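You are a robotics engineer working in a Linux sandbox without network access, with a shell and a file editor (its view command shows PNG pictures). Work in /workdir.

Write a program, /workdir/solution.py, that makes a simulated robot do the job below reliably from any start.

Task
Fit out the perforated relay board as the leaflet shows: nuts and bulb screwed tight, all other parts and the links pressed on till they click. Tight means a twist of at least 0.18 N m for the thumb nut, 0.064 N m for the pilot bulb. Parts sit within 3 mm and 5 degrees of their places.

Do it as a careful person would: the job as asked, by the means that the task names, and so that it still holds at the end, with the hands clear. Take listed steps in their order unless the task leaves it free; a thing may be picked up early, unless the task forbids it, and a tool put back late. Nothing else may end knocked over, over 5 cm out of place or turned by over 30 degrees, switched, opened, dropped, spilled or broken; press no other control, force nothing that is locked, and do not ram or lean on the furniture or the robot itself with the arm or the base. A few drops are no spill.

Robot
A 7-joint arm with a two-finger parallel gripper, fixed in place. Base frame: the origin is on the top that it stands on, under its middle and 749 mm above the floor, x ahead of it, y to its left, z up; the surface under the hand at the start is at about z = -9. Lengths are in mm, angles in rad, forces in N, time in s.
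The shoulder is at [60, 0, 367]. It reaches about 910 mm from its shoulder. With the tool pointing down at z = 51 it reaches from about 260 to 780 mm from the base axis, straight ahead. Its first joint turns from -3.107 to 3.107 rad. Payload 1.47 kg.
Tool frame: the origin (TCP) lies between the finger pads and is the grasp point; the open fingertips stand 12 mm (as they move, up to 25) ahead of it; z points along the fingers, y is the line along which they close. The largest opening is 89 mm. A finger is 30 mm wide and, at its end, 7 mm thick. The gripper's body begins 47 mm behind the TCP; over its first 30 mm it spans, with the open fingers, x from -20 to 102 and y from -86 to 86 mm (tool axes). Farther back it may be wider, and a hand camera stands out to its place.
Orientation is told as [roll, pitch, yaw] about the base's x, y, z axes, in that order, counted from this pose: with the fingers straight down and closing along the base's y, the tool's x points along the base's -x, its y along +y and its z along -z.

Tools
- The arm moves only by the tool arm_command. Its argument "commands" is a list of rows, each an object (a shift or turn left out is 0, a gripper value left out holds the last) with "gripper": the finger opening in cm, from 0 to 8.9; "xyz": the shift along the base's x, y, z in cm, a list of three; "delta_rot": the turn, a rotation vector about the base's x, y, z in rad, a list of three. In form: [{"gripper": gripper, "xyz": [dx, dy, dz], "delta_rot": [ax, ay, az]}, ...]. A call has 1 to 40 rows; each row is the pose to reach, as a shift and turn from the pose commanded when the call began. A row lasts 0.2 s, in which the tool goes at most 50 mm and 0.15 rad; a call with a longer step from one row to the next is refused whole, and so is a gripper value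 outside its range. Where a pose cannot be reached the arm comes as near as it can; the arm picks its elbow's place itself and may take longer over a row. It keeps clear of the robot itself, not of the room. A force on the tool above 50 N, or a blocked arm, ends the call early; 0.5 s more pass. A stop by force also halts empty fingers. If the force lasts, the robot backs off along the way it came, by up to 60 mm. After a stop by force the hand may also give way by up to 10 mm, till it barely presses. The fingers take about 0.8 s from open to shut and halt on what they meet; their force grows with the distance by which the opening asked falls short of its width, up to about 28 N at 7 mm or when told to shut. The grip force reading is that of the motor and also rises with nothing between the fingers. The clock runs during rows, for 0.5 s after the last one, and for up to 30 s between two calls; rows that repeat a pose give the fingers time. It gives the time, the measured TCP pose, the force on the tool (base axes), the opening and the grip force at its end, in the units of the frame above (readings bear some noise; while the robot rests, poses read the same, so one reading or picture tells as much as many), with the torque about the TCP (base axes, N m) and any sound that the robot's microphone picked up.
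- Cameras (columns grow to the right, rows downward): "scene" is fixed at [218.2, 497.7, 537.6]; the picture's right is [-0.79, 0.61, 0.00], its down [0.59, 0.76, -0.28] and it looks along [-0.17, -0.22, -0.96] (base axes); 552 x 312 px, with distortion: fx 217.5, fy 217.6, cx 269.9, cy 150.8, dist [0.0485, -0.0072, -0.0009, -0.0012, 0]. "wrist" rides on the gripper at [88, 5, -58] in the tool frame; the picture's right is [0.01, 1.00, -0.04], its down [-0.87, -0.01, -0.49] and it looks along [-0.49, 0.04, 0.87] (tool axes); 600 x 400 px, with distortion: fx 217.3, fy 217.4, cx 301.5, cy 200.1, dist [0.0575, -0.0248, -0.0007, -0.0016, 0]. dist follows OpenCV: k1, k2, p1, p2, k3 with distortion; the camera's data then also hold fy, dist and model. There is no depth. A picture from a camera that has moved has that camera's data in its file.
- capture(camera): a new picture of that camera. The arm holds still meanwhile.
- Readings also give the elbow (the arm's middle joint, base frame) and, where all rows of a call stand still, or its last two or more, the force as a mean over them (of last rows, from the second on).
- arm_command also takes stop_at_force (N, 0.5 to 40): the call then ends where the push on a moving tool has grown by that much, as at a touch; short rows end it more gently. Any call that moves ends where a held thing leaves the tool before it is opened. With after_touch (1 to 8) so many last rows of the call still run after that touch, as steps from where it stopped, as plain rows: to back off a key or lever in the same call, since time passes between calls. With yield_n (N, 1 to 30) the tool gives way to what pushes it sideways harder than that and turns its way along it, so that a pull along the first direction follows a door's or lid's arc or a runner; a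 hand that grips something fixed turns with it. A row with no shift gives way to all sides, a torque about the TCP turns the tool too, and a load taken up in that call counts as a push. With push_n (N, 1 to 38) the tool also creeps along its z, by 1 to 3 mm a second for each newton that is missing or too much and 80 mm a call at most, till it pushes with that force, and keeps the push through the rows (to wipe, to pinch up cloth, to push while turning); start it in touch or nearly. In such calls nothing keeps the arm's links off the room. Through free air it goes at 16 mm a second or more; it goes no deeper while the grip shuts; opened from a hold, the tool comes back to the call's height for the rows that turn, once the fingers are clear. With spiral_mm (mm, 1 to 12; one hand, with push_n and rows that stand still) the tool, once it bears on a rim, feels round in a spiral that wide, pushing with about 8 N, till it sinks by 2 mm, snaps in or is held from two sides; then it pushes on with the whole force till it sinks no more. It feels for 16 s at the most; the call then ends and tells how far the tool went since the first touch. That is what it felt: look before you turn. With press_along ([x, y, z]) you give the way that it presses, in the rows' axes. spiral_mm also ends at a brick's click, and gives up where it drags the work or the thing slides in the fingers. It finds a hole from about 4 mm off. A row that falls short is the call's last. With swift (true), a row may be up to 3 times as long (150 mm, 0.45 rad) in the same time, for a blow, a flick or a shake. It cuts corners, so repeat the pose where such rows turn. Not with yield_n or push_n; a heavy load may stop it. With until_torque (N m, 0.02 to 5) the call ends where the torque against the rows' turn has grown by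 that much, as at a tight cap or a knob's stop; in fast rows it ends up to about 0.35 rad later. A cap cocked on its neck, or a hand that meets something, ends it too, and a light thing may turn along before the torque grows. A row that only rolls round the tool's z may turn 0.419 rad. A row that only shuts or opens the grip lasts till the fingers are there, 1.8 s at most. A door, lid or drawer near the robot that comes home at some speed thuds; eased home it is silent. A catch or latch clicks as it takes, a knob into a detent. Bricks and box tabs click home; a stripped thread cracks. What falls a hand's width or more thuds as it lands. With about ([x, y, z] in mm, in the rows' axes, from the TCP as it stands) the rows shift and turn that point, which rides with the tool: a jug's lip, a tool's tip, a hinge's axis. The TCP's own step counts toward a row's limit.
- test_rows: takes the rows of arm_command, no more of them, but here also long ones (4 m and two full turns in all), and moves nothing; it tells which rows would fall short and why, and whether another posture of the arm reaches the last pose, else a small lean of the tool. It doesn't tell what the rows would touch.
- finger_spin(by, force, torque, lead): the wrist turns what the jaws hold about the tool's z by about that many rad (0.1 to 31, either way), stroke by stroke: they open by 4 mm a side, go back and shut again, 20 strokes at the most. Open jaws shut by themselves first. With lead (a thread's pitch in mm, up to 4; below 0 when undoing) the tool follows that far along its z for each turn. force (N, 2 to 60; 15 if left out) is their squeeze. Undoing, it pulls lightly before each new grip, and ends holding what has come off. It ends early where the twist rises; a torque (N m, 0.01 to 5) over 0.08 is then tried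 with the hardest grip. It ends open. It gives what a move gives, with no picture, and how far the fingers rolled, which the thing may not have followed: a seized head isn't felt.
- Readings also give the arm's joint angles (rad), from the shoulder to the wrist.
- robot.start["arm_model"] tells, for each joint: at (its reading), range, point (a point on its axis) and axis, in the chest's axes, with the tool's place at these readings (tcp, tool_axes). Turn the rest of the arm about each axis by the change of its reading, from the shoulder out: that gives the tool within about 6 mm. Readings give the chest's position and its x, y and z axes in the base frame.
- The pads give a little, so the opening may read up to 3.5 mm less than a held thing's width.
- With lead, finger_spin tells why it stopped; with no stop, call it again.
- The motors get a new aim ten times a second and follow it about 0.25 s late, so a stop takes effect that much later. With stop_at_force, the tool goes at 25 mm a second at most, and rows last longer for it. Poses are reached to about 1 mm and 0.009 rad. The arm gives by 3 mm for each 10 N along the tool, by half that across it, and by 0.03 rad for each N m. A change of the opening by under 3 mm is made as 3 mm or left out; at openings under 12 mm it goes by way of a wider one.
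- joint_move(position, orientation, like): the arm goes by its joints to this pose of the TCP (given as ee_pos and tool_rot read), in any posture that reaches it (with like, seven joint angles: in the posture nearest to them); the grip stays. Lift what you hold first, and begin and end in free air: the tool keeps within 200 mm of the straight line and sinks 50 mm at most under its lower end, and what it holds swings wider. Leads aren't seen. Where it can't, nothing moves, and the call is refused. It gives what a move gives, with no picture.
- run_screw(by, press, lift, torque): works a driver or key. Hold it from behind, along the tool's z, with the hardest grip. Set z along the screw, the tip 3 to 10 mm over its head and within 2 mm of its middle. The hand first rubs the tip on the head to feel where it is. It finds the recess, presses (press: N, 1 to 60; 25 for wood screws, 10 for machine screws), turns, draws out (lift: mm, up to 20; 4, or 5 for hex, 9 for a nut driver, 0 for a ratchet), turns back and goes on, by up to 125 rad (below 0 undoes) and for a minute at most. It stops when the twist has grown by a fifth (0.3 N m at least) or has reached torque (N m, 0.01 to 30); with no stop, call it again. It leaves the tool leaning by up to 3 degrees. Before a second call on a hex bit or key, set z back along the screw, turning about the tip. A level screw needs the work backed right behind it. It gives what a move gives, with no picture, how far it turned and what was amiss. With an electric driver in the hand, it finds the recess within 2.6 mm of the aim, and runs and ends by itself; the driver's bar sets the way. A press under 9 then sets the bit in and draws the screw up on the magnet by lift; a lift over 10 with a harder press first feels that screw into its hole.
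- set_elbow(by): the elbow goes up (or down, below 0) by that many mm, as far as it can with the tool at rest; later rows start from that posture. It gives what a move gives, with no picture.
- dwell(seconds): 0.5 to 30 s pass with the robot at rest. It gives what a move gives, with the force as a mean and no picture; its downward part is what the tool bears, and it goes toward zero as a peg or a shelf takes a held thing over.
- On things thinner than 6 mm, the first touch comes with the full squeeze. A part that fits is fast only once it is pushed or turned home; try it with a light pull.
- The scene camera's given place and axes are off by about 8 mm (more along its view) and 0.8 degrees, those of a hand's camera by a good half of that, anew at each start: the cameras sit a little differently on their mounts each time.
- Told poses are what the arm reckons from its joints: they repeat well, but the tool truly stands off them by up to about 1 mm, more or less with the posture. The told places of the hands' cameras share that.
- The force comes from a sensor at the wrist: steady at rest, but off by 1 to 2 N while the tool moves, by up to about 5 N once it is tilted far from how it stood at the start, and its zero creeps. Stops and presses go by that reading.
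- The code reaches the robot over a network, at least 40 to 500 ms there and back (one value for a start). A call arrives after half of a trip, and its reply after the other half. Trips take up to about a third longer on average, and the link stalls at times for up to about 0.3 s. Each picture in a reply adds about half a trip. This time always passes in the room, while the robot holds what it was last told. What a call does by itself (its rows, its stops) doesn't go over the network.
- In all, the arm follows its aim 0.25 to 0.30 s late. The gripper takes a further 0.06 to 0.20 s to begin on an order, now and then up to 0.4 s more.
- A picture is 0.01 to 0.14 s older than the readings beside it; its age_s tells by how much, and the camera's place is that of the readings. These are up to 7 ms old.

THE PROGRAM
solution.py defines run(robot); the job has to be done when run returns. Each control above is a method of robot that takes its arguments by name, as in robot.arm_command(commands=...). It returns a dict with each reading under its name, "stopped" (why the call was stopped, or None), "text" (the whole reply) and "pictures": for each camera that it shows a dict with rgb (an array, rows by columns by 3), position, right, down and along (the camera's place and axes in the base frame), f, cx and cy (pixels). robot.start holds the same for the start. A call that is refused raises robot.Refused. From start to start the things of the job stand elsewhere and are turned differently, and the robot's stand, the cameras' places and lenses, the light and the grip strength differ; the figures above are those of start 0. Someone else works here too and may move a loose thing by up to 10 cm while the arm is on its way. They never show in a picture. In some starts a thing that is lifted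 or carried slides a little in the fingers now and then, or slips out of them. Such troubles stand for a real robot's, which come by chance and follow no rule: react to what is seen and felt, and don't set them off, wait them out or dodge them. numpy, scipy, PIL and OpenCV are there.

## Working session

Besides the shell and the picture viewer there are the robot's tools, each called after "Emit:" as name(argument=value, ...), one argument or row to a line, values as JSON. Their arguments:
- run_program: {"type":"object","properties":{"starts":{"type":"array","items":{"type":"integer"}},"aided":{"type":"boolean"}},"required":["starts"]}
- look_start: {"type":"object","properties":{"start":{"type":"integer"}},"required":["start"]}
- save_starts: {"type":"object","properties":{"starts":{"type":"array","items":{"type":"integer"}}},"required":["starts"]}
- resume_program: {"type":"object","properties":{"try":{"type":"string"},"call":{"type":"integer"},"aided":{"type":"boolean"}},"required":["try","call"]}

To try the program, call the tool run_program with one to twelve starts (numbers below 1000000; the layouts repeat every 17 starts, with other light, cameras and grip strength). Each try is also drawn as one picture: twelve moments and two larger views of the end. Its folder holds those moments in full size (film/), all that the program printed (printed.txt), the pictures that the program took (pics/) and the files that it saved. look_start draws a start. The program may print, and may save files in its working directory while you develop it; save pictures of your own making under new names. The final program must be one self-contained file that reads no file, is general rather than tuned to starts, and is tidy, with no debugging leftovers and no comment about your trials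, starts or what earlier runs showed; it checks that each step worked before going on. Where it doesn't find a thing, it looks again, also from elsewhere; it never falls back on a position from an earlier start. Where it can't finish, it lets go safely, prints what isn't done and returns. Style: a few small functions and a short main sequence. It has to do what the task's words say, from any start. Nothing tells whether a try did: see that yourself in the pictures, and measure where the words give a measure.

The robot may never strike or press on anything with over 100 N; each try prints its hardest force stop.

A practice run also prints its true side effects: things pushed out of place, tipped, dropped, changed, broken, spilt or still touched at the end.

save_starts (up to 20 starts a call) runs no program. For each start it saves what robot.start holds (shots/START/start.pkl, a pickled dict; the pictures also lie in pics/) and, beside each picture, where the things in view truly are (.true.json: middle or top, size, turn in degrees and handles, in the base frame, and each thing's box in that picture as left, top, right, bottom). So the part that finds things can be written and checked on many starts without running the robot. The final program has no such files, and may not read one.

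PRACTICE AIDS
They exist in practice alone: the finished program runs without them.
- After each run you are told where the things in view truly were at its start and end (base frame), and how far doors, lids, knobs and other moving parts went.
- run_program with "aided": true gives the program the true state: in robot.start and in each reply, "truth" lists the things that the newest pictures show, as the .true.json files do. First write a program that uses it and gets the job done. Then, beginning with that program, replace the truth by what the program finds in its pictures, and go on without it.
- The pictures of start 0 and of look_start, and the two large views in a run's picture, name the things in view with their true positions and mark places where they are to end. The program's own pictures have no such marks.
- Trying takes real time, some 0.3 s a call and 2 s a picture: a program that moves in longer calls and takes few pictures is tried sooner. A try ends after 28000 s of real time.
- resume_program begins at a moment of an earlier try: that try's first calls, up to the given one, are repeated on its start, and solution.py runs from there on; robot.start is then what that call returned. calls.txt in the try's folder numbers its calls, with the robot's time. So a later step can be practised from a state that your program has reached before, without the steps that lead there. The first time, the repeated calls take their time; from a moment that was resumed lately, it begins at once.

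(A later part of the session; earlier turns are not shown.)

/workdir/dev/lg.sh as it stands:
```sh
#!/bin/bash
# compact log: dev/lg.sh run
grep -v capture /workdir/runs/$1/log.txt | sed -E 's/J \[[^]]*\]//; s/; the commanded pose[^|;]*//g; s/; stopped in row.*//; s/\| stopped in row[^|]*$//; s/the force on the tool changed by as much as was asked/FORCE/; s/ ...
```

```bash
cd /workdir && cat src/55_board.py src/60_bench.py; cat dev/x_full.py dev/hook.py dev/build.sh dev/brief.sh dev/rg.sh
```

```text
# ---------------------------------------------------------------- finding the board

PITCH, HOLES = 6.4, np.array([47, 33])


def spot_board(views):
    """The rough pose of the board's top: the grey rectangle with table all round it."""
    points = grid(np.arange(-100, 800, 4), np.arange(-700, 700, 4), [5])[:, :, 0]
    near = abs(norm(points[..., :2]) - 370) < 170
    maps = []
    for view in views:
        logs = np.log(view.sample(cv2.GaussianBlur(view.rgb, (0, 0), 1.5), points) + 5)
        logs -= np.nanmedian(logs[near], 0)
        grey = np.clip((logs[..., 2] - logs[..., 0]) / 0.1 - 1, -1, 1)
        maps.append(np.where(logs.mean(2) > -0.6, grey, 0))
    greyness, best = sum(maps).astype(np.float32), (-np.inf,)
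    for yaw in np.arange(-PI, 0, 0.03):
        x, y = abs(grid(*[np.arange(-248, 249, 4)] * 2) @ turn(z=yaw)[:2, :2]).transpose(2, 0, 1)
        edge = np.maximum(x - 172, y - 124)
        score = cv2.filter2D(greyness, -1, (edge < -6) - 2.0 * (abs(edge - 20) < 14), borderType=cv2.BORDER_CONSTANT)
        best = max(best, (score.max(), yaw, score.argmax()))
    pose = shift(*points.reshape(-1, 3)[best[2]]) @ turn(z=best[1])
    return pose if inv(pose)[1, 3] < 0 else pose @ turn(z=PI)


def dark_spots(view, plane):
    """The small dark spots that the view shows on a plane, in the plane's x and y."""
    points = grid(np.arange(-200, 200, .8), np.arange(-160, 160, .8), [0])[:, :, 0]
    grey = np.log(view.sample(view.rgb.mean(2), apply(plane, points)) + 10)
    depth = np.nan_to_num(cv2.GaussianBlur(grey, (0, 0), 3.0) - cv2.GaussianBlur(grey, (0, 0), 1.5))
    i, j = np.nonzero(((depth == ndimage.maximum_filter(depth, 7)) & (depth > 0.015))[1:-1, 1:-1])
    middle = depth[i + 1, j + 1]
    offsets = [(a - b) / (2 * (a + b - 2 * middle) - 1e-9)
               for a, b in ((depth[i, j + 1], depth[i + 2, j + 1]), (depth[i + 1, j], depth[i + 1, j + 2]))]
    return points[i + 1, j + 1, :2] + 0.8 * np.transpose(offsets)


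def find_holes(view, plane):
    """The pixels of the board's holes and their places on the board."""
    def pixels(spots):
        return view.project(apply(plane, np.insert(spots, 2, 0, -1)))

    spots = dark_spots(view, plane)
    z = spots @ [1, 1j]
    waves = np.outer(2 * PI / PITCH / np.arange(.8, 1.25, .005), np.exp(1j * np.arange(-.15, .15, .005))).ravel()
    phases = np.outer(waves, z[::4])
    wave = waves[np.argmax(abs(np.exp(1j * phases.real).sum(1)) + abs(np.exp(1j * phases.imag).sum(1)))]
    index = np.c_[(wave * z).real, (wave * z).imag]
    index = (index - np.angle(np.exp(1j * index).sum(0))) / (2 * PI) + 40
    for limit in (0.3, 0.2, 0.15, 0.12):
        good = (norm(index - index.round()) < limit) & (abs(index - 40).max(1) < 39)
        if good.sum() < 400:
            raise Trouble("the board's holes are not in view")
        warp = cv2.findHomography(spots[good], index[good].round())[0]
        index = cv2.perspectiveTransform(spots[None], warp)[0]
    spots, index = spots[good], index[good].round().astype(int)
    nodes = pixels(cv2.perspectiveTransform(grid(range(81), range(81)), inv(warp)))
    votes = np.float32(-0.3) * (abs(nodes - view.centre) < view.centre - 12).all(2)
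    votes[tuple(index.T)] = 1
    counts = cv2.matchTemplate(votes, np.ones(HOLES, np.float32), cv2.TM_CCORR)
    index = index - np.unravel_index(counts.argmax(), counts.shape) - (HOLES - 1) / 2
    inside = (abs(index) < HOLES / 2).all(1)
    return pixels(spots[inside]), np.insert(index[inside] * PITCH, 2, 0, 1)


def board_in_camera(view, plane):
    """The pose of a board of nominal size in the camera's frame."""
    pixels, places = find_holes(view, plane)
    fit = least_squares(lambda step: (view.project(apply(plane @ nudge(step), places)) - pixels).ravel(),
                        np.zeros(6), loss="soft_l1", f_scale=0.2)
    return inv(view.pose) @ plane @ nudge(fit.x)


def calibrate(views, plane, height):
    """The pose of the board's top, the size of all things and the error of the camera's mount."""
    seen = [board_in_camera(view, plane) for view in views]

    def misfit(x):
        errors = [x[:6] / [5, 5, 5, .01, .01, .01], x[9:11] / 0.001, [(plane[2, 3] + x[8] - height) / 0.2]]
        for view, board in zip(views, seen):
            sized = shift(*board[:3, 3] * x[12]) @ board
            error = inv(plane @ nudge(x[6:12])) @ view.told @ nudge(x) @ sized
            errors += [error[:3, 3] / 0.3, rotvec(error) / 0.0015]
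        return np.concatenate(errors)

    fit = least_squares(misfit, np.zeros(13), loss="soft_l1", f_scale=3, x_scale="jac")
    return plane @ nudge(fit.x[6:12]), 1 + fit.x[12], nudge(fit.x)


def find_board(arm):
    """Looks for the board, feels its height and sets the camera right; gives its pose, its size and the table's tint."""
    arm.move(shift(z=max(0, 350 - arm.pose[2, 3])) @ arm.pose, 0)
    sides = np.array([0.8, 0, -0.8]) * np.copysign(1, arm.pose[1, 3])
    board = spot_board([arm.look_from(upright(shift(*SHOULDER) @ turn(z=side) @ [390, 0, 350, 1]), 305) for side in sides])
    views = [arm.look_from(upright(within(apply(board, (x, 0, 0)), 45), spin) @ turn(y=lean) @ shift(z=-distance), 50)
             for x, spin, lean, distance in ((0, -2.1, .45, 170), (-70, -1.1, 0, 80), (0, 0, -.25, 120),
                                             (0, 1.1, .45, 170), (70, 2.1, 0, 80))]
    heights = []
    for x in (70, -70):
        arm.travel(upright(apply(board, (x, 20, 55))), 45)
        if not arm.lower(55)["stopped"]:
            raise Trouble("the board is not where it seemed")
        heights.append(arm.pose[2, 3] - fingertip(arm.gap))
    board, size, arm.mount = calibrate(views, board, np.mean(heights))
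    return board, size, table_tint(views, board, size)


# ---------------------------------------------------------------- the bench: where things are, and moving among them

SURVEY = [(-400, 1, (-170, -50, 70, 180)), (-220, -1, (160, 70, -50, -170)), (0, -1, (-150,)),
          (220, 1, (-170, -50, 70, 160)), (400, -1, (180, 70, -50, -170))]  # each: x, the camera's side, and the ys
TABLE, SLOT = (560, 280), 38  # how far the table is searched along the board's x and y; the spacing of the links' rack
LEAFLET = [Solid("white", [(x, y, z) for x in (-235, 235) for y, z in ((190, 0), (410, 0), (360, 290))])]


class Bench:
    """Knows the board and the parts, looks at them and moves the hand among them."""

    def __init__(self, arm, board, size, tint):
        self.arm, self.size, self.tint = arm, size, tint
        self.board, *self.parts = kit(size)
        self.board.pose, self.table = board, board @ shift(z=-BOARD[2])
        self.hold = None

    def things(self, *left_out):
        """The solids and pose of all that stands on the table, without the racks."""
        known = [part for part in (self.board, *self.parts) if part.pose is not None and part not in left_out]
        return [STAND, (LEAFLET, self.table), *((part.solids, part.pose) for part in known)]

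    def racks(self):
        return [([box("wood", *part.rack[:2], np.array([0, part.rack[2]]) - part.rack[3])], part.rack_pose)
                for part in self.parts if part.rack_pose is not None]

    def obstacles(self, *left_out):
        table, mast = box("wood", 900, 900, (-99, 0)), peg("black", 45, 0, 1000, *MAST)
        return [([table], self.table), ([mast], np.eye(4)), *self.things(*left_out), *self.racks()]

    def loose(self):
        return [part for part in self.parts if not part.mounted and not (self.hold and self.hold.part is part)]

    def go(self, pose, gap=None):
        """Travels to the pose; on a long way it keeps above all loose parts, wherever they may be."""
        far = norm((pose - self.arm.pose)[:2, 3]) > 120
        floor = self.table[2, 3] + 12 + far * max((part.rack[3] + part.corners[:, 2].max() for part in self.loose()), default=0)
        self.arm.travel(pose, floor, self.obstacles(self.hold and self.hold.part), gap, self.hold.points() if self.hold else ())

    def look(self):
        view = self.arm.look()
        read_hues(view, self.board.pose, self.size, self.tint)
        return view

    def look_at(self, point, spin, distance, back, lean=0.0):
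        """Looks at a point from the nearest free pose to the one that is that far above it and back from it."""
        points, things = hand_points(self.arm.gap, 0, 12), self.obstacles()
        for rise, inset in sorted(product(range(0, 150, 15), range(0, 200, 20)), key=sum):
            pose = upright(within(point + [0, 0, rise], inset)) @ turn(y=lean) @ turn(z=-spin) @ shift(-back, 0, -distance)
            if clearance(apply(pose, points), things, 20) >= 20 and self.arm.posture(pose) is not None:
                self.go(pose)
                return self.look()
        raise Trouble("there is no place to look from")

    def look_down(self, point, side=1):
        lean = np.clip((norm(point[:2] - SHOULDER) - 250) / 300, 0, 0.35)
        return self.look_at(np.r_[point[:2], self.table[2, 3] + 150], 0.8 * side, 0, 65, lean)

    def close_ups(self, part):
        """Views of the part from three sides."""
        length, top = abs(part.corners[:, 0]).max(), apply(part.pose, part.corners)[:, 2].max()
        return [self.look_at(np.r_[apply(part.pose, (k * max(length - 40, 0), 0, 0))[:2], top], 1.8 * k, 45, 45 - 30 * abs(k))
                for k in np.array([-1, 0, 1]) * np.copysign(1, self.arm.joints[6])]

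    def sights(self, views, things):
        """Each view with the depth of what may hide a part in it."""
        return [(view, np.minimum(view.fingers, depth_of(view, things))) for view in views]

    def racked(self, part, pose):
        return bool(part.rack[3]) and not part.mounted and tilt(pose) < 0.3

    def refine(self, part, pose, views):
        """Matches a loose part to the views and notes its pose; tells how well it fits."""
        doubt = np.array([4, 4, 1, .03, .03, .15] if self.racked(part, pose) else [4, 4, .3, .002, .002, .15])
        doubt[5] *= 1e-3 if part.folds == ROUND else 1
        views = sorted(views, key=lambda view: norm((view.pose - pose)[:2, 3]))[:5]
        quality, part.pose = match(self.sights(views, self.things(part) + self.racks()), part.solids, pose, doubt)
        if self.racked(part, part.pose):
            part.rack_pose = part.pose
        return quality

    def refine_seated(self, part, views):
        """Notes how a mounted part is shifted on the board or leans on its host; tells how far its top is off."""
        top = np.array([0, 0, part.spot[2][2]])
        quality, pose = match(self.sights(views, self.things(part)), part.solids, part.pose,
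                              [2, 2, 2, .04, .04, 1e-4 if part.folds == ROUND else .05])
        if quality < 0.2:
            return np.full(3, np.inf)
        pose = inv(part.goal) @ pose
        x, y, z = apply(pose, top) - top
        part.pose = part.goal @ (shift(x, y) if part.host is self.board else turn(-y / top[2], x / top[2])) @ turn(z=heading(pose))
        return np.array([x, y, z])

    def overview(self):
        return [self.look_down(apply(self.table, (x, y, 0)), side) for x, side, ys in SURVEY for y in ys]

    def find_group(self, parts, views):
        """Finds one part, or several that stand in a row in any order."""
        sights, found = self.sights(views, self.things(*parts)), []
        slots = [shift(x=(k - (len(parts) - 1) / 2) * SLOT * self.size) for k in range(len(parts))]
        for order in permutations(slots):
            row = [Solid(solid.colour, apply(slot, solid.corners)) for part, slot in zip(parts, order) for solid in part.solids]
            score, pose = next(search(sights, row, shift(z=parts[0].rack[3]), 2 * PI / parts[0].folds, self.table, TABLE))
            found.append((score, pose @ np.array(order)))
        for part, pose in zip(parts, best_of(found)[1]):
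            self.refine(part, pose, views)

    def survey(self):
        """Looks over the whole table and finds the parts: large ones first, and last the row of links."""
        views, links = self.overview(), [part for part in self.parts if part.name.endswith("link")]
        for part in sorted(self.parts, key=lambda part: round(ConvexHull(part.corners).volume))[::-1]:
            if part not in links:
                self.find_group([part], views)
        self.find_group(links, views)

    def seek(self, part):
        """Looks for the part around the place where it was last."""
        ground = shift(*part.pose[:2, 3], self.table[2, 3])
        views = [self.look_down(apply(ground @ turn(z=k * PI / 2), (70, 0, 0)), (-1) ** k) for k in range(4)]
        _, part.pose = next(search(self.sights(views, self.things(part)), part.solids, shift(z=part.rack[3]), 2 * PI / part.folds,
                                   ground, (170, 170)))

    def measure(self, part):
        """Looks closely at a loose part; tells whether it is where it was thought to be."""
        views, score, pose = self.close_ups(part), 1, part.pose
        if not self.racked(part, pose):
            ground = shift(*pose[:2, 3])
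            score, pose = next(search(self.sights(views, self.things(part, self.board)), part.solids, inv(ground) @ pose,
                                      2 * PI, ground, (16, 16)))
        return score > 0.3 and self.refine(part, pose, views) > 0.3

    def locate(self, part):
        """Measures the part, looking for it first nearby and then everywhere if it is gone; tells whether it is found."""
        for look_again in (lambda: None, lambda: self.seek(part), lambda: self.find_group([part], self.overview())):
            look_again()
            if self.measure(part):
                return True
        return False

    def shows(self, view, part):
        """Whether the view shows the part where it was thought to be, or cannot tell."""
        quality, pose = match(self.sights([view], self.things(part) + self.racks()), part.solids, part.pose,
                              [2, 2, .1, .001, .001, .01], (2, 1, 1))
        return quality == 0 or quality > 0.15 and norm((pose - part.pose)[:3, 3]) < 3.5

    def check_around(self, part):
        """Makes sure of the loose parts near this one."""
        near = [other for other in self.loose() if other is not part and not other.rack[3]
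                and norm((other.pose - part.pose)[:2, 3]) < 170]
        view = self.look_down(part.pose[:3, 3], -np.copysign(1, self.arm.joints[6])) if near else None
        for other in near:
            if not self.shows(view, other):
                self.locate(other)
# ---- dev logging of the full job (truth is only logged, never used)
NM={'rail':'mounting rail','left nut':'thumb nut','right nut':'thumb nut','breaker':'safety breaker','switch':'surface switch','lampholder':'batten lampholder','bulb':'pilot bulb'}
def tn(n): return NM.get(n) or n.replace('relay','overload relay').replace('block','terminal block').replace('link','terminal link').replace('cover','dial cover')
LAST = []; BENCH = []
def f1(a): return "(" + " ".join("%.1f" % x for x in np.ravel(a)) + ")"
def terr(part, pose, frame=None):
    "truth minus pose: shift of the box middle in the frame's axes, yaw, true tilt"
    ts = [t for t in LAST if t["name"] == tn(part.name)]
    if not ts: return "-"
    c = apply(pose, (part.corners.min(0) + part.corners.max(0)) / 2)
    t = min(ts, key=lambda t: norm(t["centre"] - c)); frame = BENCH[0].board.pose if frame is None else frame
    return f1([*((t["centre"] - c) @ frame[:3, :3]), 0 if part.folds > 9 else np.degrees(wrap((np.radians(t["yaw"]) - heading(pose)) * part.folds) / part.folds), t["tilt"]])
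_note0 = _note
def _note(r):
    _note0(r); LAST[:] = r.get("truth") or []
_print = print
def print(*a, **k):
    _print(*a, **k)
    if "file" not in k: dbg("PRINT", *a)
def _wrap(owner, name, before=None, after=None):
    f = owner[name] if isinstance(owner, dict) else getattr(owner, name)
    def g(*a, **k):
        if before: before(*a)
        r = f(*a, **k)
        if after: after(r, *a)
        return r
    owner.__setitem__(name, g) if isinstance(owner, dict) else setattr(owner, name, g)
G_ = globals(); Q_ = {}
def _state(b, part):
    dbg("=====", part.name, "call", _N[0])
    _pk.dump(dict(board=b.board.pose, size=b.size, tint=b.tint, mount=b.arm.mount, parts=[{k: getattr(p, k) for k in ("pose", "rack_pose", "mounted")} for p in b.parts]), open("state%04d.pkl" % _N[0], "wb"))
def _off(part):
    e = inv(part.goal) @ min(part.alike(part.pose), key=lambda p: abs(heading(inv(part.goal) @ p))); return f1([*e[:3, 3], *np.degrees(rotvec(e))])
_wrap(Bench, "__init__", after=lambda r, b, *a: (BENCH.append(b), dbg("size", b.size, "f", b.arm.robot.start["pictures"].get("wrist", {}).get("f"))))
_search = search
def search(*a):
    for r in _search(*a):
        Q_.update(s=r[0]); yield r
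_wrap(G_, "match", after=lambda r, *a: Q_.update(q=r[0], d=norm((r[1] - a[2])[:3, 3])))
_wrap(Bench, "refine", after=lambda r, b, part, *a: dbg("refine", part.name, "s%.2f q%.2f d%.1f" % (Q_.get("s", 0), r, Q_["d"]), "terr", terr(part, part.pose), f1(part.pose[:3, 3])))
_wrap(Bench, "refine_seated", after=lambda r, b, part, *a: dbg("seated", part.name, "q%.2f" % Q_["q"], "off", f1(r), "terr", terr(part, part.pose)))
_wrap(Bench, "shows", after=lambda r, b, v, part: dbg("shows", part.name, r, "q%.2f d%.1f" % (Q_["q"], Q_["d"]), terr(part, part.pose)))
_wrap(G_, "fit", before=_state); Q_["q"] = 0
_wrap(G_, "plan", after=lambda h, b, part, *a: dbg("plan", part.name, h and "w%.0f lean %.0f %.0f o%.0f s%.1f" % (h.width, np.degrees(tilt(h.take @ DOWN)), np.degrees(tilt(h.put @ DOWN)), norm(h.grasp[:2, 3]), h.slack)))
_wrap(G_, "slide", after=lambda r, b: dbg("slide %.1f" % r, terr(b.hold.part, b.arm.pose @ inv(b.hold.grasp), b.arm.pose)))
_wrap(G_, "press_on", before=lambda b, p: dbg("PRESS_ON", p.name))
def _left(what, arm):
    h = BENCH and BENCH[0].hold
    if h: dbg(what, "%.1f" % (arm.pose - h.put)[2, 3], f1(((arm.pose - h.put)[:3, 3] @ BENCH[0].board.pose[:3, :3])[:2]), "o%d" % arm.owed)
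    elif BENCH: dbg(what, "o%d" % arm.owed)
def _after_call(r, arm, control):
    Q_["F"] = np.maximum(Q_.get("F", 0), [arm.force[2], norm(arm.force[:2])])
    for w in re.findall("pop|thud|crack|left the tool|passed its limit at \\d+|blocked|out of reach", r["text"])[:1]: dbg("EVENT", w, _N[0])
    if "first touch" in r["text"]: _left("spiral " + ("SANK" if "sank" in r["text"] else "OUT"), arm)
    if control == "finger_spin": dbg("spin %.0f" % r.get("fingers rolled", -1), (r["stopped"] or "")[:14])
_wrap(Arm, "call", after=_after_call)
_wrap(Arm, "lower", after=lambda r, arm, *a: _left("t", arm))
_wrap(Arm, "press", before=lambda *a: Q_.update(F=np.zeros(2)), after=lambda r, arm, *a: Q_["F"][0] > 4 and _left("p%.0f/%.0f" % tuple(Q_["F"]), arm))

# ---- dev hooks
import pickle as _pk, time as _tm, os as _os
np.set_printoptions(precision=2, suppress=True, linewidth=220)
_T0 = _tm.time(); TRUTH = {}; _N = [0]
_call = Arm.call
def _note(r):
    for t in r.get("truth") or []:
        n = t["name"]
        if n == "thumb nut":
            old = [k for k in TRUTH if k.startswith(n)]
            near = [k for k in old if norm(np.subtract(TRUTH[k]["centre"], t["centre"])) < 15]
            n = near[0] if near else n + " %d" % len(old)
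        TRUTH[n] = t
_SKIP = ("time_s", "ee_pos", "tool_rot", "wrist_force", "ft_torque", "finger_gap", "finger_force", "joint angles", "elbow", "chest position", "chest axes", "joints allow a turn about the tool's z of")
def _logged(self, control, **a):
    try:
        r = _call(self, control, **a)
    except Exception as e:
        dbg("REFUSED", control, e); raise
    _N[0] += 1
    extra = [l for l in r["text"].split("\n") if l.split(":")[0] not in _SKIP]
    b = " ".join("%s=%s" % (k, v if isinstance(v, (str, bool)) else np.round(v, 2)) if k != "commands" else "n%d %s %s g%s" % (len(v), np.round(np.array(v[-1].get("xyz", 0)) * 10, 1), np.round(v[-1].get("delta_rot", 0), 2), np.round(v[-1].get("gripper", -1), 2)) for k, v in a.items())
    with open("log.txt", "a") as f:
        if "ee_pos" in r:
            print(_N[0], "%.0f" % (_tm.time() - _T0), r["time_s"], control[:7], " ".join(b.split()), "->", *(str(x).replace(",", "") for x in (r["ee_pos"], r["tool_rot"], "F", r["wrist_force"], r["ft_torque"], "g", r["finger_gap"], r["finger_force"], "J", np.round(r["joint angles"], 1).tolist())), "|", r["stopped"] or "", "|", " ; ".join(extra), file=f)
        else:
            print(_N[0], control, " ; ".join(extra)[:300] if control != "capture" else "", file=f)
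    if control == "capture" and a["camera"] == "wrist":
        p = dict(r["pictures"]["wrist"]); p["rgb"] = cv2.imencode(".png", p["rgb"])[1]
        _pk.dump(dict(picture=p, tool=self.pose, gap=self.gap, mount=self.mount, truth=r.get("truth")), open("v%04d.pkl" % _N[0], "wb"))
        _note(r)
    return r
Arm.call = _logged
def dbg(*a):
    with open("log.txt", "a") as f:
        print("   #", *a, file=f)
cd /workdir && cat src/*.py dev/hook.py dev/x_full.py "$@" > solution.py && python3 -m pyflakes solution.py 2>/dev/null; python3 -c "import solution"
#!/bin/bash
# dev/brief.sh RUN : one paragraph per part
grep '#' /workdir/runs/$1/log.txt | cut -c6- | sed -n '/=====/,$p' | grep -v "^shows .* True\|^REFUSED joint" | sed -E 's/^plan [a-z ]*[a-z] (w[0-9]|None)/\1/; s/^refine ([a-z ]*) s/R \1 s/; s/^seated/S/; s/^===== /@/; s/^(R .* terr (\([^)]*\)|-)) .*/\1/; s/ terr / /; s/ off / /; s/-0\.0/0.0/g; s/\.0([ )])/\1/g' | tr '\n' ';' | tr '@' '\n'; echo
#!/bin/bash
# dev/rg.sh RUN FROM TO : compact raw log of a range of calls
bash /workdir/dev/lg.sh $1 | awk -v a=$2 -v b=$3 '$1 ~ /^[0-9]+$/ {n=$1} n>=a && n<=b' | sed -E 's/;? ?stops so far: [0-9]+, the hardest at [0-9]+ N//; s/ like=\[[^]]*\]//; s/\[ ?-?0\. +-?0\. +-?0\.\] //; s/\| \| *$//; s/orientation=//; s/position=//; s/\(the readings are from after the stop\)//; s/stop_at_force/saf/; s/^([0-9]+) [0-9.]+ /\1 /' | cut -c1-${4:-210}
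```

```bash
cd /workdir && ls runs | tail -8 && for r in 018_start46; do bash dev/brief.sh $r | sed -E 's/R [a-z ]* (s[0-9.]+ q[-0-9.]+) d[0-9.]+ (\([^)]*\)|-)/\1/g' | cut -c1-900; done
```

```text
016_start49
017_start34
017_start41
017_start45
017_start46
018_start34
018_start41
018_start46

rail call 64;s0.82 q0.62;w34 lean 3 0 o0 s4.5;t 2.8 (-0.4 0.6) o0;S rail q0.47 (0 0.5 -0.2) (0.4 -0.2 -0.1 -0.2 0);
left nut call 104;s1.01 q0.69;w24 lean 0 0 o0 s7.0;t 5.5 (-0.3 0.5) o0;spin 19 ;spin 16 ;spin 9 the twist at t;S left nut q0.60 (-0.2 0.3 -0.4) (-0.4 -0.2 0.9 0 0);
right nut call 146;s1.02 q0.68;w24 lean 0 0 o0 s7.0;t 5.8 (0.3 0.1) o0;spin 19 ;spin 19 ;spin 5 the twist at t;S right nut q0.68 (0.2 0 -0.4) (0.3 0 0.9 0 0);
grey relay call 188;s0.64 q0.60;w44 lean 0 0 o0 s7.0;t 6 (-1 1.1) o1;p20/5 -0.1 (-0.1 1.4) o0;S rail q0.40 (0.3 0 -2.3) (0.2 0.3 -0.1 -0.5 0);S grey relay q0.49 (-0.2 2 0) (-0.4 0.6 0.5 -0.2 0);
blue relay call 228;s0.56 q0.60;w44 lean 0 0 o0 s7.0;t 6.2 (-0.8 1.1) o1;p21/3 -0.8 (-0.2 1.3) o0;S rail q0.32 (-0.2 -0.9 -2.7) (0.6 1.1 -0.1 -0.7 0);S blue relay q0.49 (0.3 2.7 0.4) (0.2 0.7 0.6 0.6 1);
grey block call 266;s0.86 q0.58;w46 lean 0 0 o0 s7.0;t 0.9 (0 0.6) o1;p20/3 0 (0.2 0.8) o0;S rail q0.29 (0.7 1.2 -0.3) (-0.3 -0.9 -0.1 -0.1 0);S grey block q0.58 (-0.4 -1 -0.1) (-0.7 -0.4 -0.1 1.4 0);
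blue block call 303;s0.78 q0.81;w46 lean 0 0 o0 s7.0;t 1.5 (-0.6 -0.4) o1;p26/5 0.2 (-0.7 -0.5) o0;S rail q0.16 (inf inf inf) (-0.3 -0.9 -0.1 -0.1 0);S blue block q0.65 (-0.4 -1 0) (0.2 -0.4 -0.1 -0.3 0);
green block call 342;s0.85 q0.76;w46 lean 0 0 o0 s7.0;EVENT left the tool 357;PRINT green block: it is not in the fingers as it should be;t 11.2 (288 -127) o0;p9/2 11.2 (288.3 -126.9) o0;S rail q0.26 (1.2 1.2 -1) (-0.7 -0.9 -0.1 -0.7 0);
green block call 375;s0.35 q0.12;s0.86 q0.76;w46 lean 0 0 o0 s7.0;t 6.7 (-0.2 0.4) o1;p10/2 6.6 (-0.2 0.4) o1;slide 0 (0.5 0.2 0.7 0.2 0);t 6.6 (-0.5 0.7) o1;p9/2 6.5 (0.1 0.3) o1;slide 0 (0.3 0.1 0.6 0.2 0);spiral SANK 1.5 (-1.8 -2.1) o1;p14/3 0.1 (-1.2 -2) o0;S rail q0.23 (1.2 1 -1.2) (-0.8 -0.7 -0.1 -2.1 0);S green block q0.63 (-0.8 -4 0.2) (-0.5 -1.8 0 0.4 0);PRINT green block: not seen in place;
red cover call 441;s1.01 q0.85;w16 lean 0 1 o0 s7.0;t 4.1 (0.1 0.6) o1;p5/2 1.3 (-0.3 -0.8) o1;p17/2 0.1 (-0.1 -0.2) o0;S grey relay q0.53 (-1.2 3.3 -0.4) (-0.8 1.2 0.7 -0.2 0);S red cover q0.55 (0.2 -0.2 0) (-0.2 -0.1 0.9 0 0);
white cover call 481;s0.96 q0.89;w16 lean 0 2 o0 s7.0;t 0.8 (-0.5 0.4) o1;p10/2 -0.3 (0 1) o0;EVENT pop 509;PRESS_ON white cover;w0 lean 2 2 o0 s7.0;t o1;p13/2 o0;S blue relay q0.46 (-1 2.3 0.5) (-1 0.2 0.5 -0.3 2);S white cover q0.71 (0.2 -0.6 -0.1) (0.4 0.1 0.7 0 2);
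blue link call 526;s0.96 q0.83;w14 lean 1 3 o0 s7.0;t 2 (-0.3 0) o1;p13/3 0.9 (-0.2 0.1) o0;S grey relay q0.44 (-1 3.4 0.3) (-0.9 1.1 0.7 -0.2 0);S blue link q0.66 (-0.3 -0.4 2.9) (0.3 -0.7 -0.3 0 0);
yellow link call 562;s0.96 q0.63;w14 lean 0 2 o0 s4.5;t 1.7 (0 -0.1) o1;p8/4 0.5 (0.2 -0.4) o0;S blue relay q0.48 (-1 2.2 0.1) (-1.1 0.2 0.5 -0.2 2);S yellow link q0.60 (0.3 0.5 0.6) (0.1 0 0.8 0.6 2);
red link call 597;s0.96 q0.81;w20 lean 1 3 o8 s4.5;t 1.2 (-0.2 0.5) o1;p9/3 0.1 (-0.7 0.2) o0;S grey relay q0.45 (-1.3 2.5 -0.2) (-0.7 1.6 0.6 -0.3 0);S red link q0.71 (-0.6 0.9 -0.1) (-0.2 1 -1.4 0.5 0);
green link call 635;s0.96 q0.82;w20 lean 0 2 o8 s7.0;t 1.2 (0.2 -0.3) o1;p7/3 0 (0.3 -0.7) o0;S blue relay q0.46 (-0.2 0.3 0.2) (-1 0.3 0.3 -0.2 1);S green link q0.45 (-0.6 2.4 1.3) (0 -0.8 0.1 -0.2 1);
fuse base call 672;s0.69 q0.66;w25 lean 6 6 o2 s7.0;t 1.3 (0 0.6) o1;S fuse base q0.40 (-0.2 0.7 0.3) (0 -0.7 0.4 -1 0);
breaker call 708;s0.89 q0.75;w64 lean 0 0 o0 s7.0;t 1.4 (-0.4 -0.2) o1;p8/1 0.3 (-0.5 0) o0;S breaker q0.66 (-0.3 0.3 0.3) (-0.2 -0.4 0.7 -0.1 0);
switch call 741;s0.83 q0.74;w50 lean 0 0 o0 s7.0;t 2 (0.5 0.1) o1;S switch q0.53 (0.1 -0.2 -0.3) (-0.3 0.2 0.1 -0.6 0);
lampholder call 775;s0.77 q0.81;w45 lean 0 0 o0 s7.0;t 11.3 (-0.2 0.2) o1;EVENT passed its limit at 78 797;slide 4.2 (-0.4 -0.6 3.7 0 0);t 10.5 (0 -0.1) o1;EVENT passed its limit at 55 804;slide 4.1 (-0.6 0.2 3.5 0 0);EVENT passed its limit at 77 807;PRINT lampholder: it does not go on;EVENT left the tool 812;t -4.1 (-307.3 39.1) o1;p7/1 -4.1 (-307.6 38.7) o1;
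lampholder call 816;s0.77 q0.81;w45 lean 0 0 o0 s4.5;t 12.5 (0.1 -0.3) o1;p8/1 12.5 (0.3 0.2) o1;slide 5.8 (-0.3 -0.5 5.3 0 0);t 12.2 (0 0) o1;EVENT passed its limit at 65 844;p21/3 11.9 (-0.1 -0.5) o1;slide 5.2 (0.4 0 4.7 0 0);EVENT passed its limit at 64 846;PRINT lampholder: it does not go on;t -10.8 (-306.7 30.6) o1;p8/1 -10.8 (-307.6 31.7) o1;
lampholder call 857;s0.79 q0.82;w45 lean 0 0 o0 s4.5;t 7 (-0.1 0.2) o1;p14/2 7.7 (-0.1 0.3) o1;slide 0 (-0.4 -0.1 -0.5 0.1 0);t 6.7 (0.1 0.2) o1;p11/1 7.3 (0.4 0.8) o1;slide 0 (-0.4 0.3 -0.9 0.1 0);spiral OUT 2.9 (1.1 0.7) o1;p41/4 0.1 (0.2 -1) o1;PRESS_ON lampholder;w34 lean 0 0 o0 s7.0;t o1;EVENT left the tool 916;p39/5 o1;PRESS_ON switch;w19 lean 0 0 o4 s7.0;t o1;EVENT left the tool 929;p42/6 o1;PRESS_ON green block;w0 lean 1 1 o3 s7.0;t o1;p40/7 o1;PRESS_ON blue block;w0 lean 1 1 o0 s7.0;t o1;p39/7 o1;PRESS_ON grey block;w0 lean 1 1 o0 s4.5;t o1;p43/9 o1;S lampholder q0.64 (0.3 -1.8 6.4) (-0.3 -0.5 7.2 -0.5 0);PRINT lampholder: not fast;
bulb call 980;s0.79 q0.46;w27 lean 2 0 o0 s7.0;t 10.8 (-0.2 -0.3) o0;p20/5 10.5 (-0.2 -0.4) o0;slide 0 -;t 9.5 (-0.1 0.6) o0;p9/1 9.4 (0.3 -0.2) o0;slide 0 -;spiral OUT 6.2 (-4.6 6.1) o0;spin 0 the jaws are s;spin 0 the jaws are s;spin 0 the jaws are s;spin 0 the jaws are s;spin 0 the jaws are s;spin 0 the jaws are s;S lampholder q0.08 (inf inf inf) -;S bulb q0.05 (inf inf inf) -;PRINT bulb: not fast;
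fuse carrier call 1035;s0.79 q0.79;w19 lean 0 0 o4 s7.0;t 8.5 (-0.5 0.7) o1;p11/3 8.3 (0.2 -0.6) o1;slide 0 (-0.2 -0.3 -0.1 0 0);t 8.7 (-0.4 0.8) o1;p9/1 8.3 (-0.3 -0.4) o1;slide 0 (-0.4 0.2 -0.1 -0.1 0);spiral SANK 7.1 (0.3 0.2) o1;p22/4 0 (0 -0.4) o0;S fuse base q0.23 (0.6 1.5 -4.5) (-0.8 -1.5 0.4 -1.8 0);S fuse carrier q0.72 (-0.8 -1.1 -0.1) (-0.5 -0.9 -0.5 -0.3 0);
```

```bash
cd /workdir && bash dev/rg.sh 018_start46 790 815 250; echo; bash dev/rg.sh 018_start46 350 362 250; cat runs/018_start46/printed.txt | tail -20; ls runs/018_start46 | grep -v '^v0\|^v1\|^state'
```

```text
790 n3 [ 0. 0. 20.] -> [394.3 94.9 42.7] [0.0 0.0 -2.176] F [0.4 0.4 -0.8] [-0.11 0.08 -0.04] g 44.5 27.5 
791 n2 [-0. 0. 25.] -> [394.4 94.9 67.5] [0.0 0.0 -2.176] F [0.4 0.6 -0.6] [-0.14 0.08 -0.03] g 44.5 28.1 
792 n2 [ 0. -0. 88.5] -> [394.3 95.3 155.9] [0.0 0.0 -2.175] F [0.9 0.4 -1.1] [-0.09 0.17 -0.04] g 44.5 27.6 
793 joint_m [ 215.97 -159.36 155.73] [ 0. -0. 2.62] -> [215.7 -159.4 156.2] [0.0 0.002 2.615] F [0.8 0.2 -0.9] [-0.07 0.14 -0.04] g 44.5 27.2 
794 n4 [ -8. 8.2 -90. ] -> [207.5 -151.4 65.8] [0.0 0.002 2.618] F [0.4 0.5 -0.6] [-0.12 0.08 -0.03] g 44.5 27.2 
795 n4 [ 0. 0. -11.] -> [208.0 -151.2 54.8] [-0.002 0.002 2.618] F [0.4 0.3 -0.8] [-0.09 0.07 -0.03] g 44.5 27.4 
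796 n20 [ 0. 0. -19.7] saf=4 -> [208.3 -151.1 49.3] [0.0 0.004 2.618] F [0.5 0.4 -0.3] [-0.11 0.08 -0.04] g 44.5 26.4 | row 10: FORCE
 # t 11.3 (-0.2 0.2) o1
797 n2 [-0.2 -0. -2. ] -> [207.6 -151.4 48.7] [-0.002 0.0 2.618] F [0.1 0.3 -0.9] [-0.06 0.08 -0.04] g 44.5 27.2 | row 2: the force on the tool passed its limit at 78 N | 
 # EVENT passed its limit at 78 797
798 n2 [-0. 0. -0.] -> [208.0 -151.7 48.9] [-0.002 0.002 2.618] F [0.7 0.2 -0.6] [-0.07 0.12 -0.04] g 44.5 26.1 
 # slide 4.2 (-0.4 -0.6 3.7 -0.0 0.0)
800 n2 [ 0. 0. 15.] -> [207.8 -151.2 63.0] [-0.002 0.002 2.618] F [0.7 0.7 -1.2] [-0.14 0.13 -0.03] g 44.5 27.1 
801 joint_m [ 207.97 -151.18 65.73] [ 0. -0. 2.62] -> [207.9 -151.5 66.1] [-0.002 0.002 2.618] F [0.6 0.7 -1.0] [-0.14 0.11 -0.02] g 44.5 26.6 
802 n4 [ 0. 0. -11.] -> [208.1 -151.2 55.4] [-0.002 0.002 2.618] F [0.9 0.5 -0.9] [-0.12 0.16 -0.03] g 44.5 26.5 
803 n20 [ 0. 0. -19.7] saf=4 -> [207.9 -151.1 48.5] [-0.002 0.002 2.618] F [0.7 0.4 0.1] [-0.13 0.11 -0.03] g 44.5 26.0 | row 9: FORCE| 
 # t 10.5 (-0.0 -0.1) o1
804 n2 [ 0. -0.1 -2. ] -> [208.4 -151.9 48.7] [-0.002 0.0 2.618] F [0.2 0.7 -2.5] [-0.15 0.07 -0.03] g 44.5 26.3 | row 2: the force on the tool passed its limit at 55 N | 
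 # EVENT passed its limit at 55 804
805 n2 [-0. 0. -0.1] -> [208.6 -152.1 48.7] [-0.002 0.002 2.618] F [0.3 0.7 -0.8] [-0.16 0.07 -0.03] g 44.5 27.0 
 # slide 4.1 (-0.6 0.2 3.5 -0.0 0.0)
807 n8 [-0. 0. 0.] push_n=10 press_along=[ 0 0 -1] spiral_mm=3.5 -> [208.7 -152.3 49.1] [-0.002 0.002 2.618] F [0.5 0.5 -1.6] [-0.1 0.1 -0.03] g 44.5 26.6 | row 3: the force on the tool passed its limit at 77 N |  
 # EVENT passed its limit at 77 807
808 n2 [ 0. 0. 15.] -> [208.5 -151.8 63.8] [-0.002 0.002 2.618] F [0.6 0.4 -1.1] [-0.12 0.11 -0.03] g 44.5 25.8 
 # PRINT lampholder: it does not go on
809 n3 [ 7.7 -8. 93.1] -> [215.8 -160.0 156.3] [-0.002 0.002 2.618] F [0.5 0.5 -1.0] [-0.11 0.1 -0.04] g 44.5 27.2 
810 joint_m [395.02 95.06 157.22] [ 0. -0. -2.17] -> [394.4 95.6 156.8] [-0.002 0.003 -2.175] F [0.6 0.3 -0.7] [-0.1 0.1 -0.03] g 44.5 26.6 
811 n4 [ 0. 0. -105.] -> [394.5 94.9 52.3] [0.0 0.002 -2.175] F [0.3 0.4 -1.0] [-0.12 0.07 -0.03] g 44.5 27.1 
812 n40 [ 0. 0. -40.] saf=4 -> [396.1 94.9 33.9] [0.002 0.002 -2.175] F [1.2 0.4 2.1] [-0.09 0.12 -0.05] g 22.1 28.1 | row 21: the held thing left the tool| 
 # EVENT left the tool 812
 # t -4.1 (-307.3 39.1) o1
813 n2 [ 0.2 0. -1.9] -> [396.3 95.2 33.9] [0.002 0.002 -2.175] F [-0.5 -0.1 5.6] [-0.14 0.02 -0.04] g 22.1 28.1 
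814 n2 [0. 0.3 2.1] -> [395.9 95.4 33.9] [0.0 0.002 -2.173] F [0.7 0.6 2.9] [-0.23 0.04 -0.02] g 22.1 27.8 
 # p7/1 -4.1 (-307.6 38.7) o1
815 n1 [-0. -0. -0.] g4.96 -> [395.4 95.2 33.5] [0.002 0.002 -2.175] F [0.6 0.7 -0.3] [-0.16 0.11 -0.04] g 49.3 0.1 

350 joint_m [ 54.88 -384.92 93.4 ] [-0. 0. 1.45] -> [54.9 -384.6 93.4] [0.002 0.0 1.454] F [0.4 0.5 -0.1] [-0.1 0.08 -0.02] g 51.5 0.0 
351 n2 [-0. 0. -0.] g6.05 -> [54.9 -384.6 93.3] [0.002 0.0 1.454] F [0.3 0.6 0.0] [-0.11 0.06 -0.02] g 60.5 0.1 
 # shows green block True q0.82 d0.1 (0.0 0.1 0.4 -0.1 0.0)
353 n3 [ 0. -0. -22.] -> [54.8 -384.3 71.6] [0.002 0.0 1.454] F [0.0 0.4 0.1] [-0.09 0.01 -0.03] g 60.5 0.1 
354 n14 [ 0. -0. -34.6] saf=5 -> [54.9 -384.0 36.7] [0.002 0.0 1.454] F [0.1 0.4 -0.3] [-0.1 0.02 -0.03] g 60.5 0.0 
355 n1 [-0. 0. -0.] g0.0 -> [54.9 -384.1 36.8] [0.002 0.0 1.452] F [0.3 0.5 0.1] [-0.09 0.08 -0.03] g 46.4 27.4 
356 n3 [ 0. 0. 20.] -> [54.9 -384.2 56.7] [0.002 0.0 1.454] F [0.4 0.4 -0.4] [-0.08 0.08 -0.02] g 46.4 27.4 
357 n2 [-0. 0. 25.] -> [54.7 -384.4 81.9] [0.002 0.0 1.454] F [0.2 0.6 -0.1] [-0.11 0.04 -0.03] g 23.2 1.8 | row 2: the held thing left the tool
 # EVENT left the tool 357
 # PRINT green block: it is not in the fingers as it should be
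358 joint_m [ 54.94 -384.93 66.76] [-0. 0. 1.45] -> [54.8 -384.7 67.0] [0.002 0.0 1.454] F [0.4 0.5 0.1] [-0.09 0.07 -0.02] g 0.0 23.2 
359 n40 [ 0. 0. -40.] saf=4 -> [54.8 -384.9 64.4] [0.002 0.0 1.454] F [0.1 0.5 0.6] [-0.07 0.03 -0.02] g 0.0 22.5 | row 5: FORCE
 # t 11.2 (288.0 -127.0) o0
360 n2 [ 0. -0. -2.] -> [54.7 -385.3 64.5] [0.002 0.002 1.454] F [0.2 2.4 5.8] [-0.1 0.05 -0.01] g 0.0 21.8 
361 n1 [ 0.1 0.7 -0.9] -> [54.7 -385.2 64.3] [-0.007 0.004 1.443] F [0.4 1.9 6.4] [-0.11 0.03 -0.01] g 0.0 21.7 
362 n1 [ 0.2 0.5 -0.6] [0. 0. 0.01] -> [54.7 -385.2 64.4] [-0.005 0.002 1.452] F [0.6 0.5 6.1] [-0.14 0.11 -0.04] g 0.0 22.4 
green block: it is not in the fingers as it should be
green block: not seen in place
lampholder: it does not go on
lampholder: it does not go on
lampholder: not fast
bulb: not fast
calls.txt
film
film.png
log.txt
pics
printed.txt
solution.py
```

```bash
cd /workdir && for r in 018_start34 018_start41; do bash dev/brief.sh $r | sed -E 's/R [a-z ]* (s[0-9.]+ q[-0-9.]+) d[0-9.]+ (\([^)]*\)|-)/\1/g' | grep -E "^(green link|lamph|bulb|fuse car|white cov|red cov)" | cut -c1-700; echo; done
```

```text
red cover call 392;s1.02 q0.77;w17 lean 0 1 o0 s7.0;PRINT red cover: it is not in the fingers as it should be;S grey relay q0.49 (0.8 1.9 -0.2) (0.3 1.4 0.4 0.4 0);
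red cover call 417;s1.02 q0.74;w17 lean 0 1 o0 s7.0;t 1.1 (-0.8 0.8) o1;p22/3 -0.1 (-0.8 0.7) o0;S grey relay q0.48 (0.5 2.3 0.5) (0.4 1.2 0.5 0.5 0);S red cover q0.57 (-0.1 -0.1 0.2) (-0.1 -0.2 -0.4 0 0);
white cover call 471;s0.71 q0.89;w17 lean 0 1 o0 s7.0;t 0.8 (0 0.3) o1;p15/3 -0.4 (-0.4 0.2) o0;S blue relay q0.46 (0.6 -0.1 0) (0.7 0.5 0.3 -0.3 0);S white cover q0.79 (0 0 -0.6) (-0.1 0.3 -0.8 0 0);
green link call 610;s0.71 q0.84;w21 lean 0 1 o8 s7.0;EVENT passed its limit at 50 625;t -2.8 (-0.8 0.1) o1;PRESS_ON green link;w0 lean 1 1 o8 s7.0;t o1;PRESS_ON blue relay;None;PRESS_ON yellow link;w0 lean 1 1 o0 s7.0;t o1;p40/5 o1;PRESS_ON grey block;w0 lean 1 1 o0 s4.5;t o1;p39/7 o1;PRESS_ON white cover;w0 lean 1 1 o4 s4.5;t o1;p40/3 o1;S blue relay q0.42 (0.5 -0.1 0.4) (0.7 0.5 0.3 0.2 0);S green link q0.40 (-0.3 0.1 2.3) -;PRINT green link: not fast;
lampholder call 818;s0.80 q0.82;w48 lean 0 0 o0 s7.0;t 2.4 (0.1 0.5) o1;p13/3 1.3 (0.2 0) o0;S lampholder q0.71 (0.2 0 0.1) (-0.3 0.4 0 -0.6 0);
bulb call 852;s0.80 q0.33;w29 lean 2 0 o0 s7.0;t 5 (-0.1 -0.4) o0;p8/3 5 (-0.1 -0.3) o0;EVENT pop 878;p14/4 6.8 (0.2 -0.7) o1;spin 13 ;spin 0 the twist at t;PRESS_ON lampholder;w36 lean 0 0 o0 s7.0;t o1;EVENT left the tool 896;p19/2 o0;S lampholder q0.04 (inf inf inf) (-0.3 0.4 0 0.4 0);S bulb q0.48 (-1 0 0.1) (0.1 0.3 -0.7 0 0);
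fuse carrier call 904;s0.80 q0.81;w20 lean 1 0 o0 s7.0;t 8.8 (-0.2 0.3) o1;p10/3 8.4 (-0.2 -0.2) o1;slide 0 (1.1 0.8 -0.1 -0.4 1);t 8.8 (-0.4 0) o1;p8/1 8.7 (-0.4 0) o1;slide 0 (1.4 0 0.2 -0.4 1);spiral SANK 4.2 (0.8 -0.7) o1;p12/3 0.4 (1 -0.5) o0;S fuse base q0.27 (-1.2 1.8 -2) (1.6 -1.5 0.3 -1.8 0);S fuse carrier q0.68 (2.2 -1.4 0.7) (0.5 -0.9 0.5 0.1 2);

red cover call 419;s1.01 q0.83;w16 lean 0 1 o0 s7.0;t 1.1 (-0.2 0.2) o1;p24/3 -0.2 (-0.2 0.7) o0;S grey relay q0.55 (-1.2 0.2 0.2) (-0.9 -0.6 0.4 0.2 0);S red cover q0.52 (0 0 -0.2) (-0.2 0.2 0.2 0 0);
white cover call 459;s0.89 q0.85;w16 lean 0 1 o0 s7.0;t 3.3 (-0.8 0.8) o1;EVENT pop 490;p25/3 -0.3 (-0.1 1.2) o1;PRESS_ON white cover;w0 lean 1 1 o0 s7.0;t o1;p23/3 o0;S blue relay q0.45 (-1.1 2.1 1.1) (-0.8 -0.6 0.6 0.2 3);S white cover q0.68 (0.1 -0.8 0) (-0.7 0.3 0.5 0 3);
green link call 636;s0.89 q0.82;w20 lean 0 1 o8 s7.0;t 2.2 (-0.4 -0.5) o1;p11/5 -0.2 (-0.3 -1.4) o0;S blue relay q0.44 (-2.2 -1.7 0.2) (-1.1 -0.6 0.2 0.6 1);S green link q0.45 (-0.2 1.7 2.5) (-0.2 -1 0.3 1 1);PRINT green link: not seen in place;
lampholder call 788;s0.88 q0.81;w46 lean 0 0 o0 s7.0;t 6.7 (0 0.5) o1;p14/2 7.5 (0.2 0.3) o1;slide 0 -;t 1 (0.3 0.1) o1;p4/1 -0.2 (0.3 0.2) o0;S lampholder q0.66 (0.2 0 0) -;
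bulb call 828;s0.88 q0.45;w28 lean 2 0 o0 s4.5;t 5.5 (-0.6 -0.2) o0;EVENT pop 856;spin 9 it has come of;spin 3 the twist at t;PRESS_ON lampholder;w35 lean 0 0 o0 s7.0;t o1;p5/1 o0;S lampholder q0.35 (0.1 -0.5 1.4) -;S bulb q0.42 (-0.3 0.2 0) -;
fuse carrier call 873;s0.88 q0.81;w20 lean 2 0 o0 s7.0;t 8.6 (-0.2 0.4) o1;p10/2 5.8 (0 -0.1) o1;p20/3 0.8 (0.1 -0.1) o0;S fuse base q0.29 (1.2 0.5 -3.3) -;S fuse carrier q0.80 (-0.9 0 -0.1) -;
```

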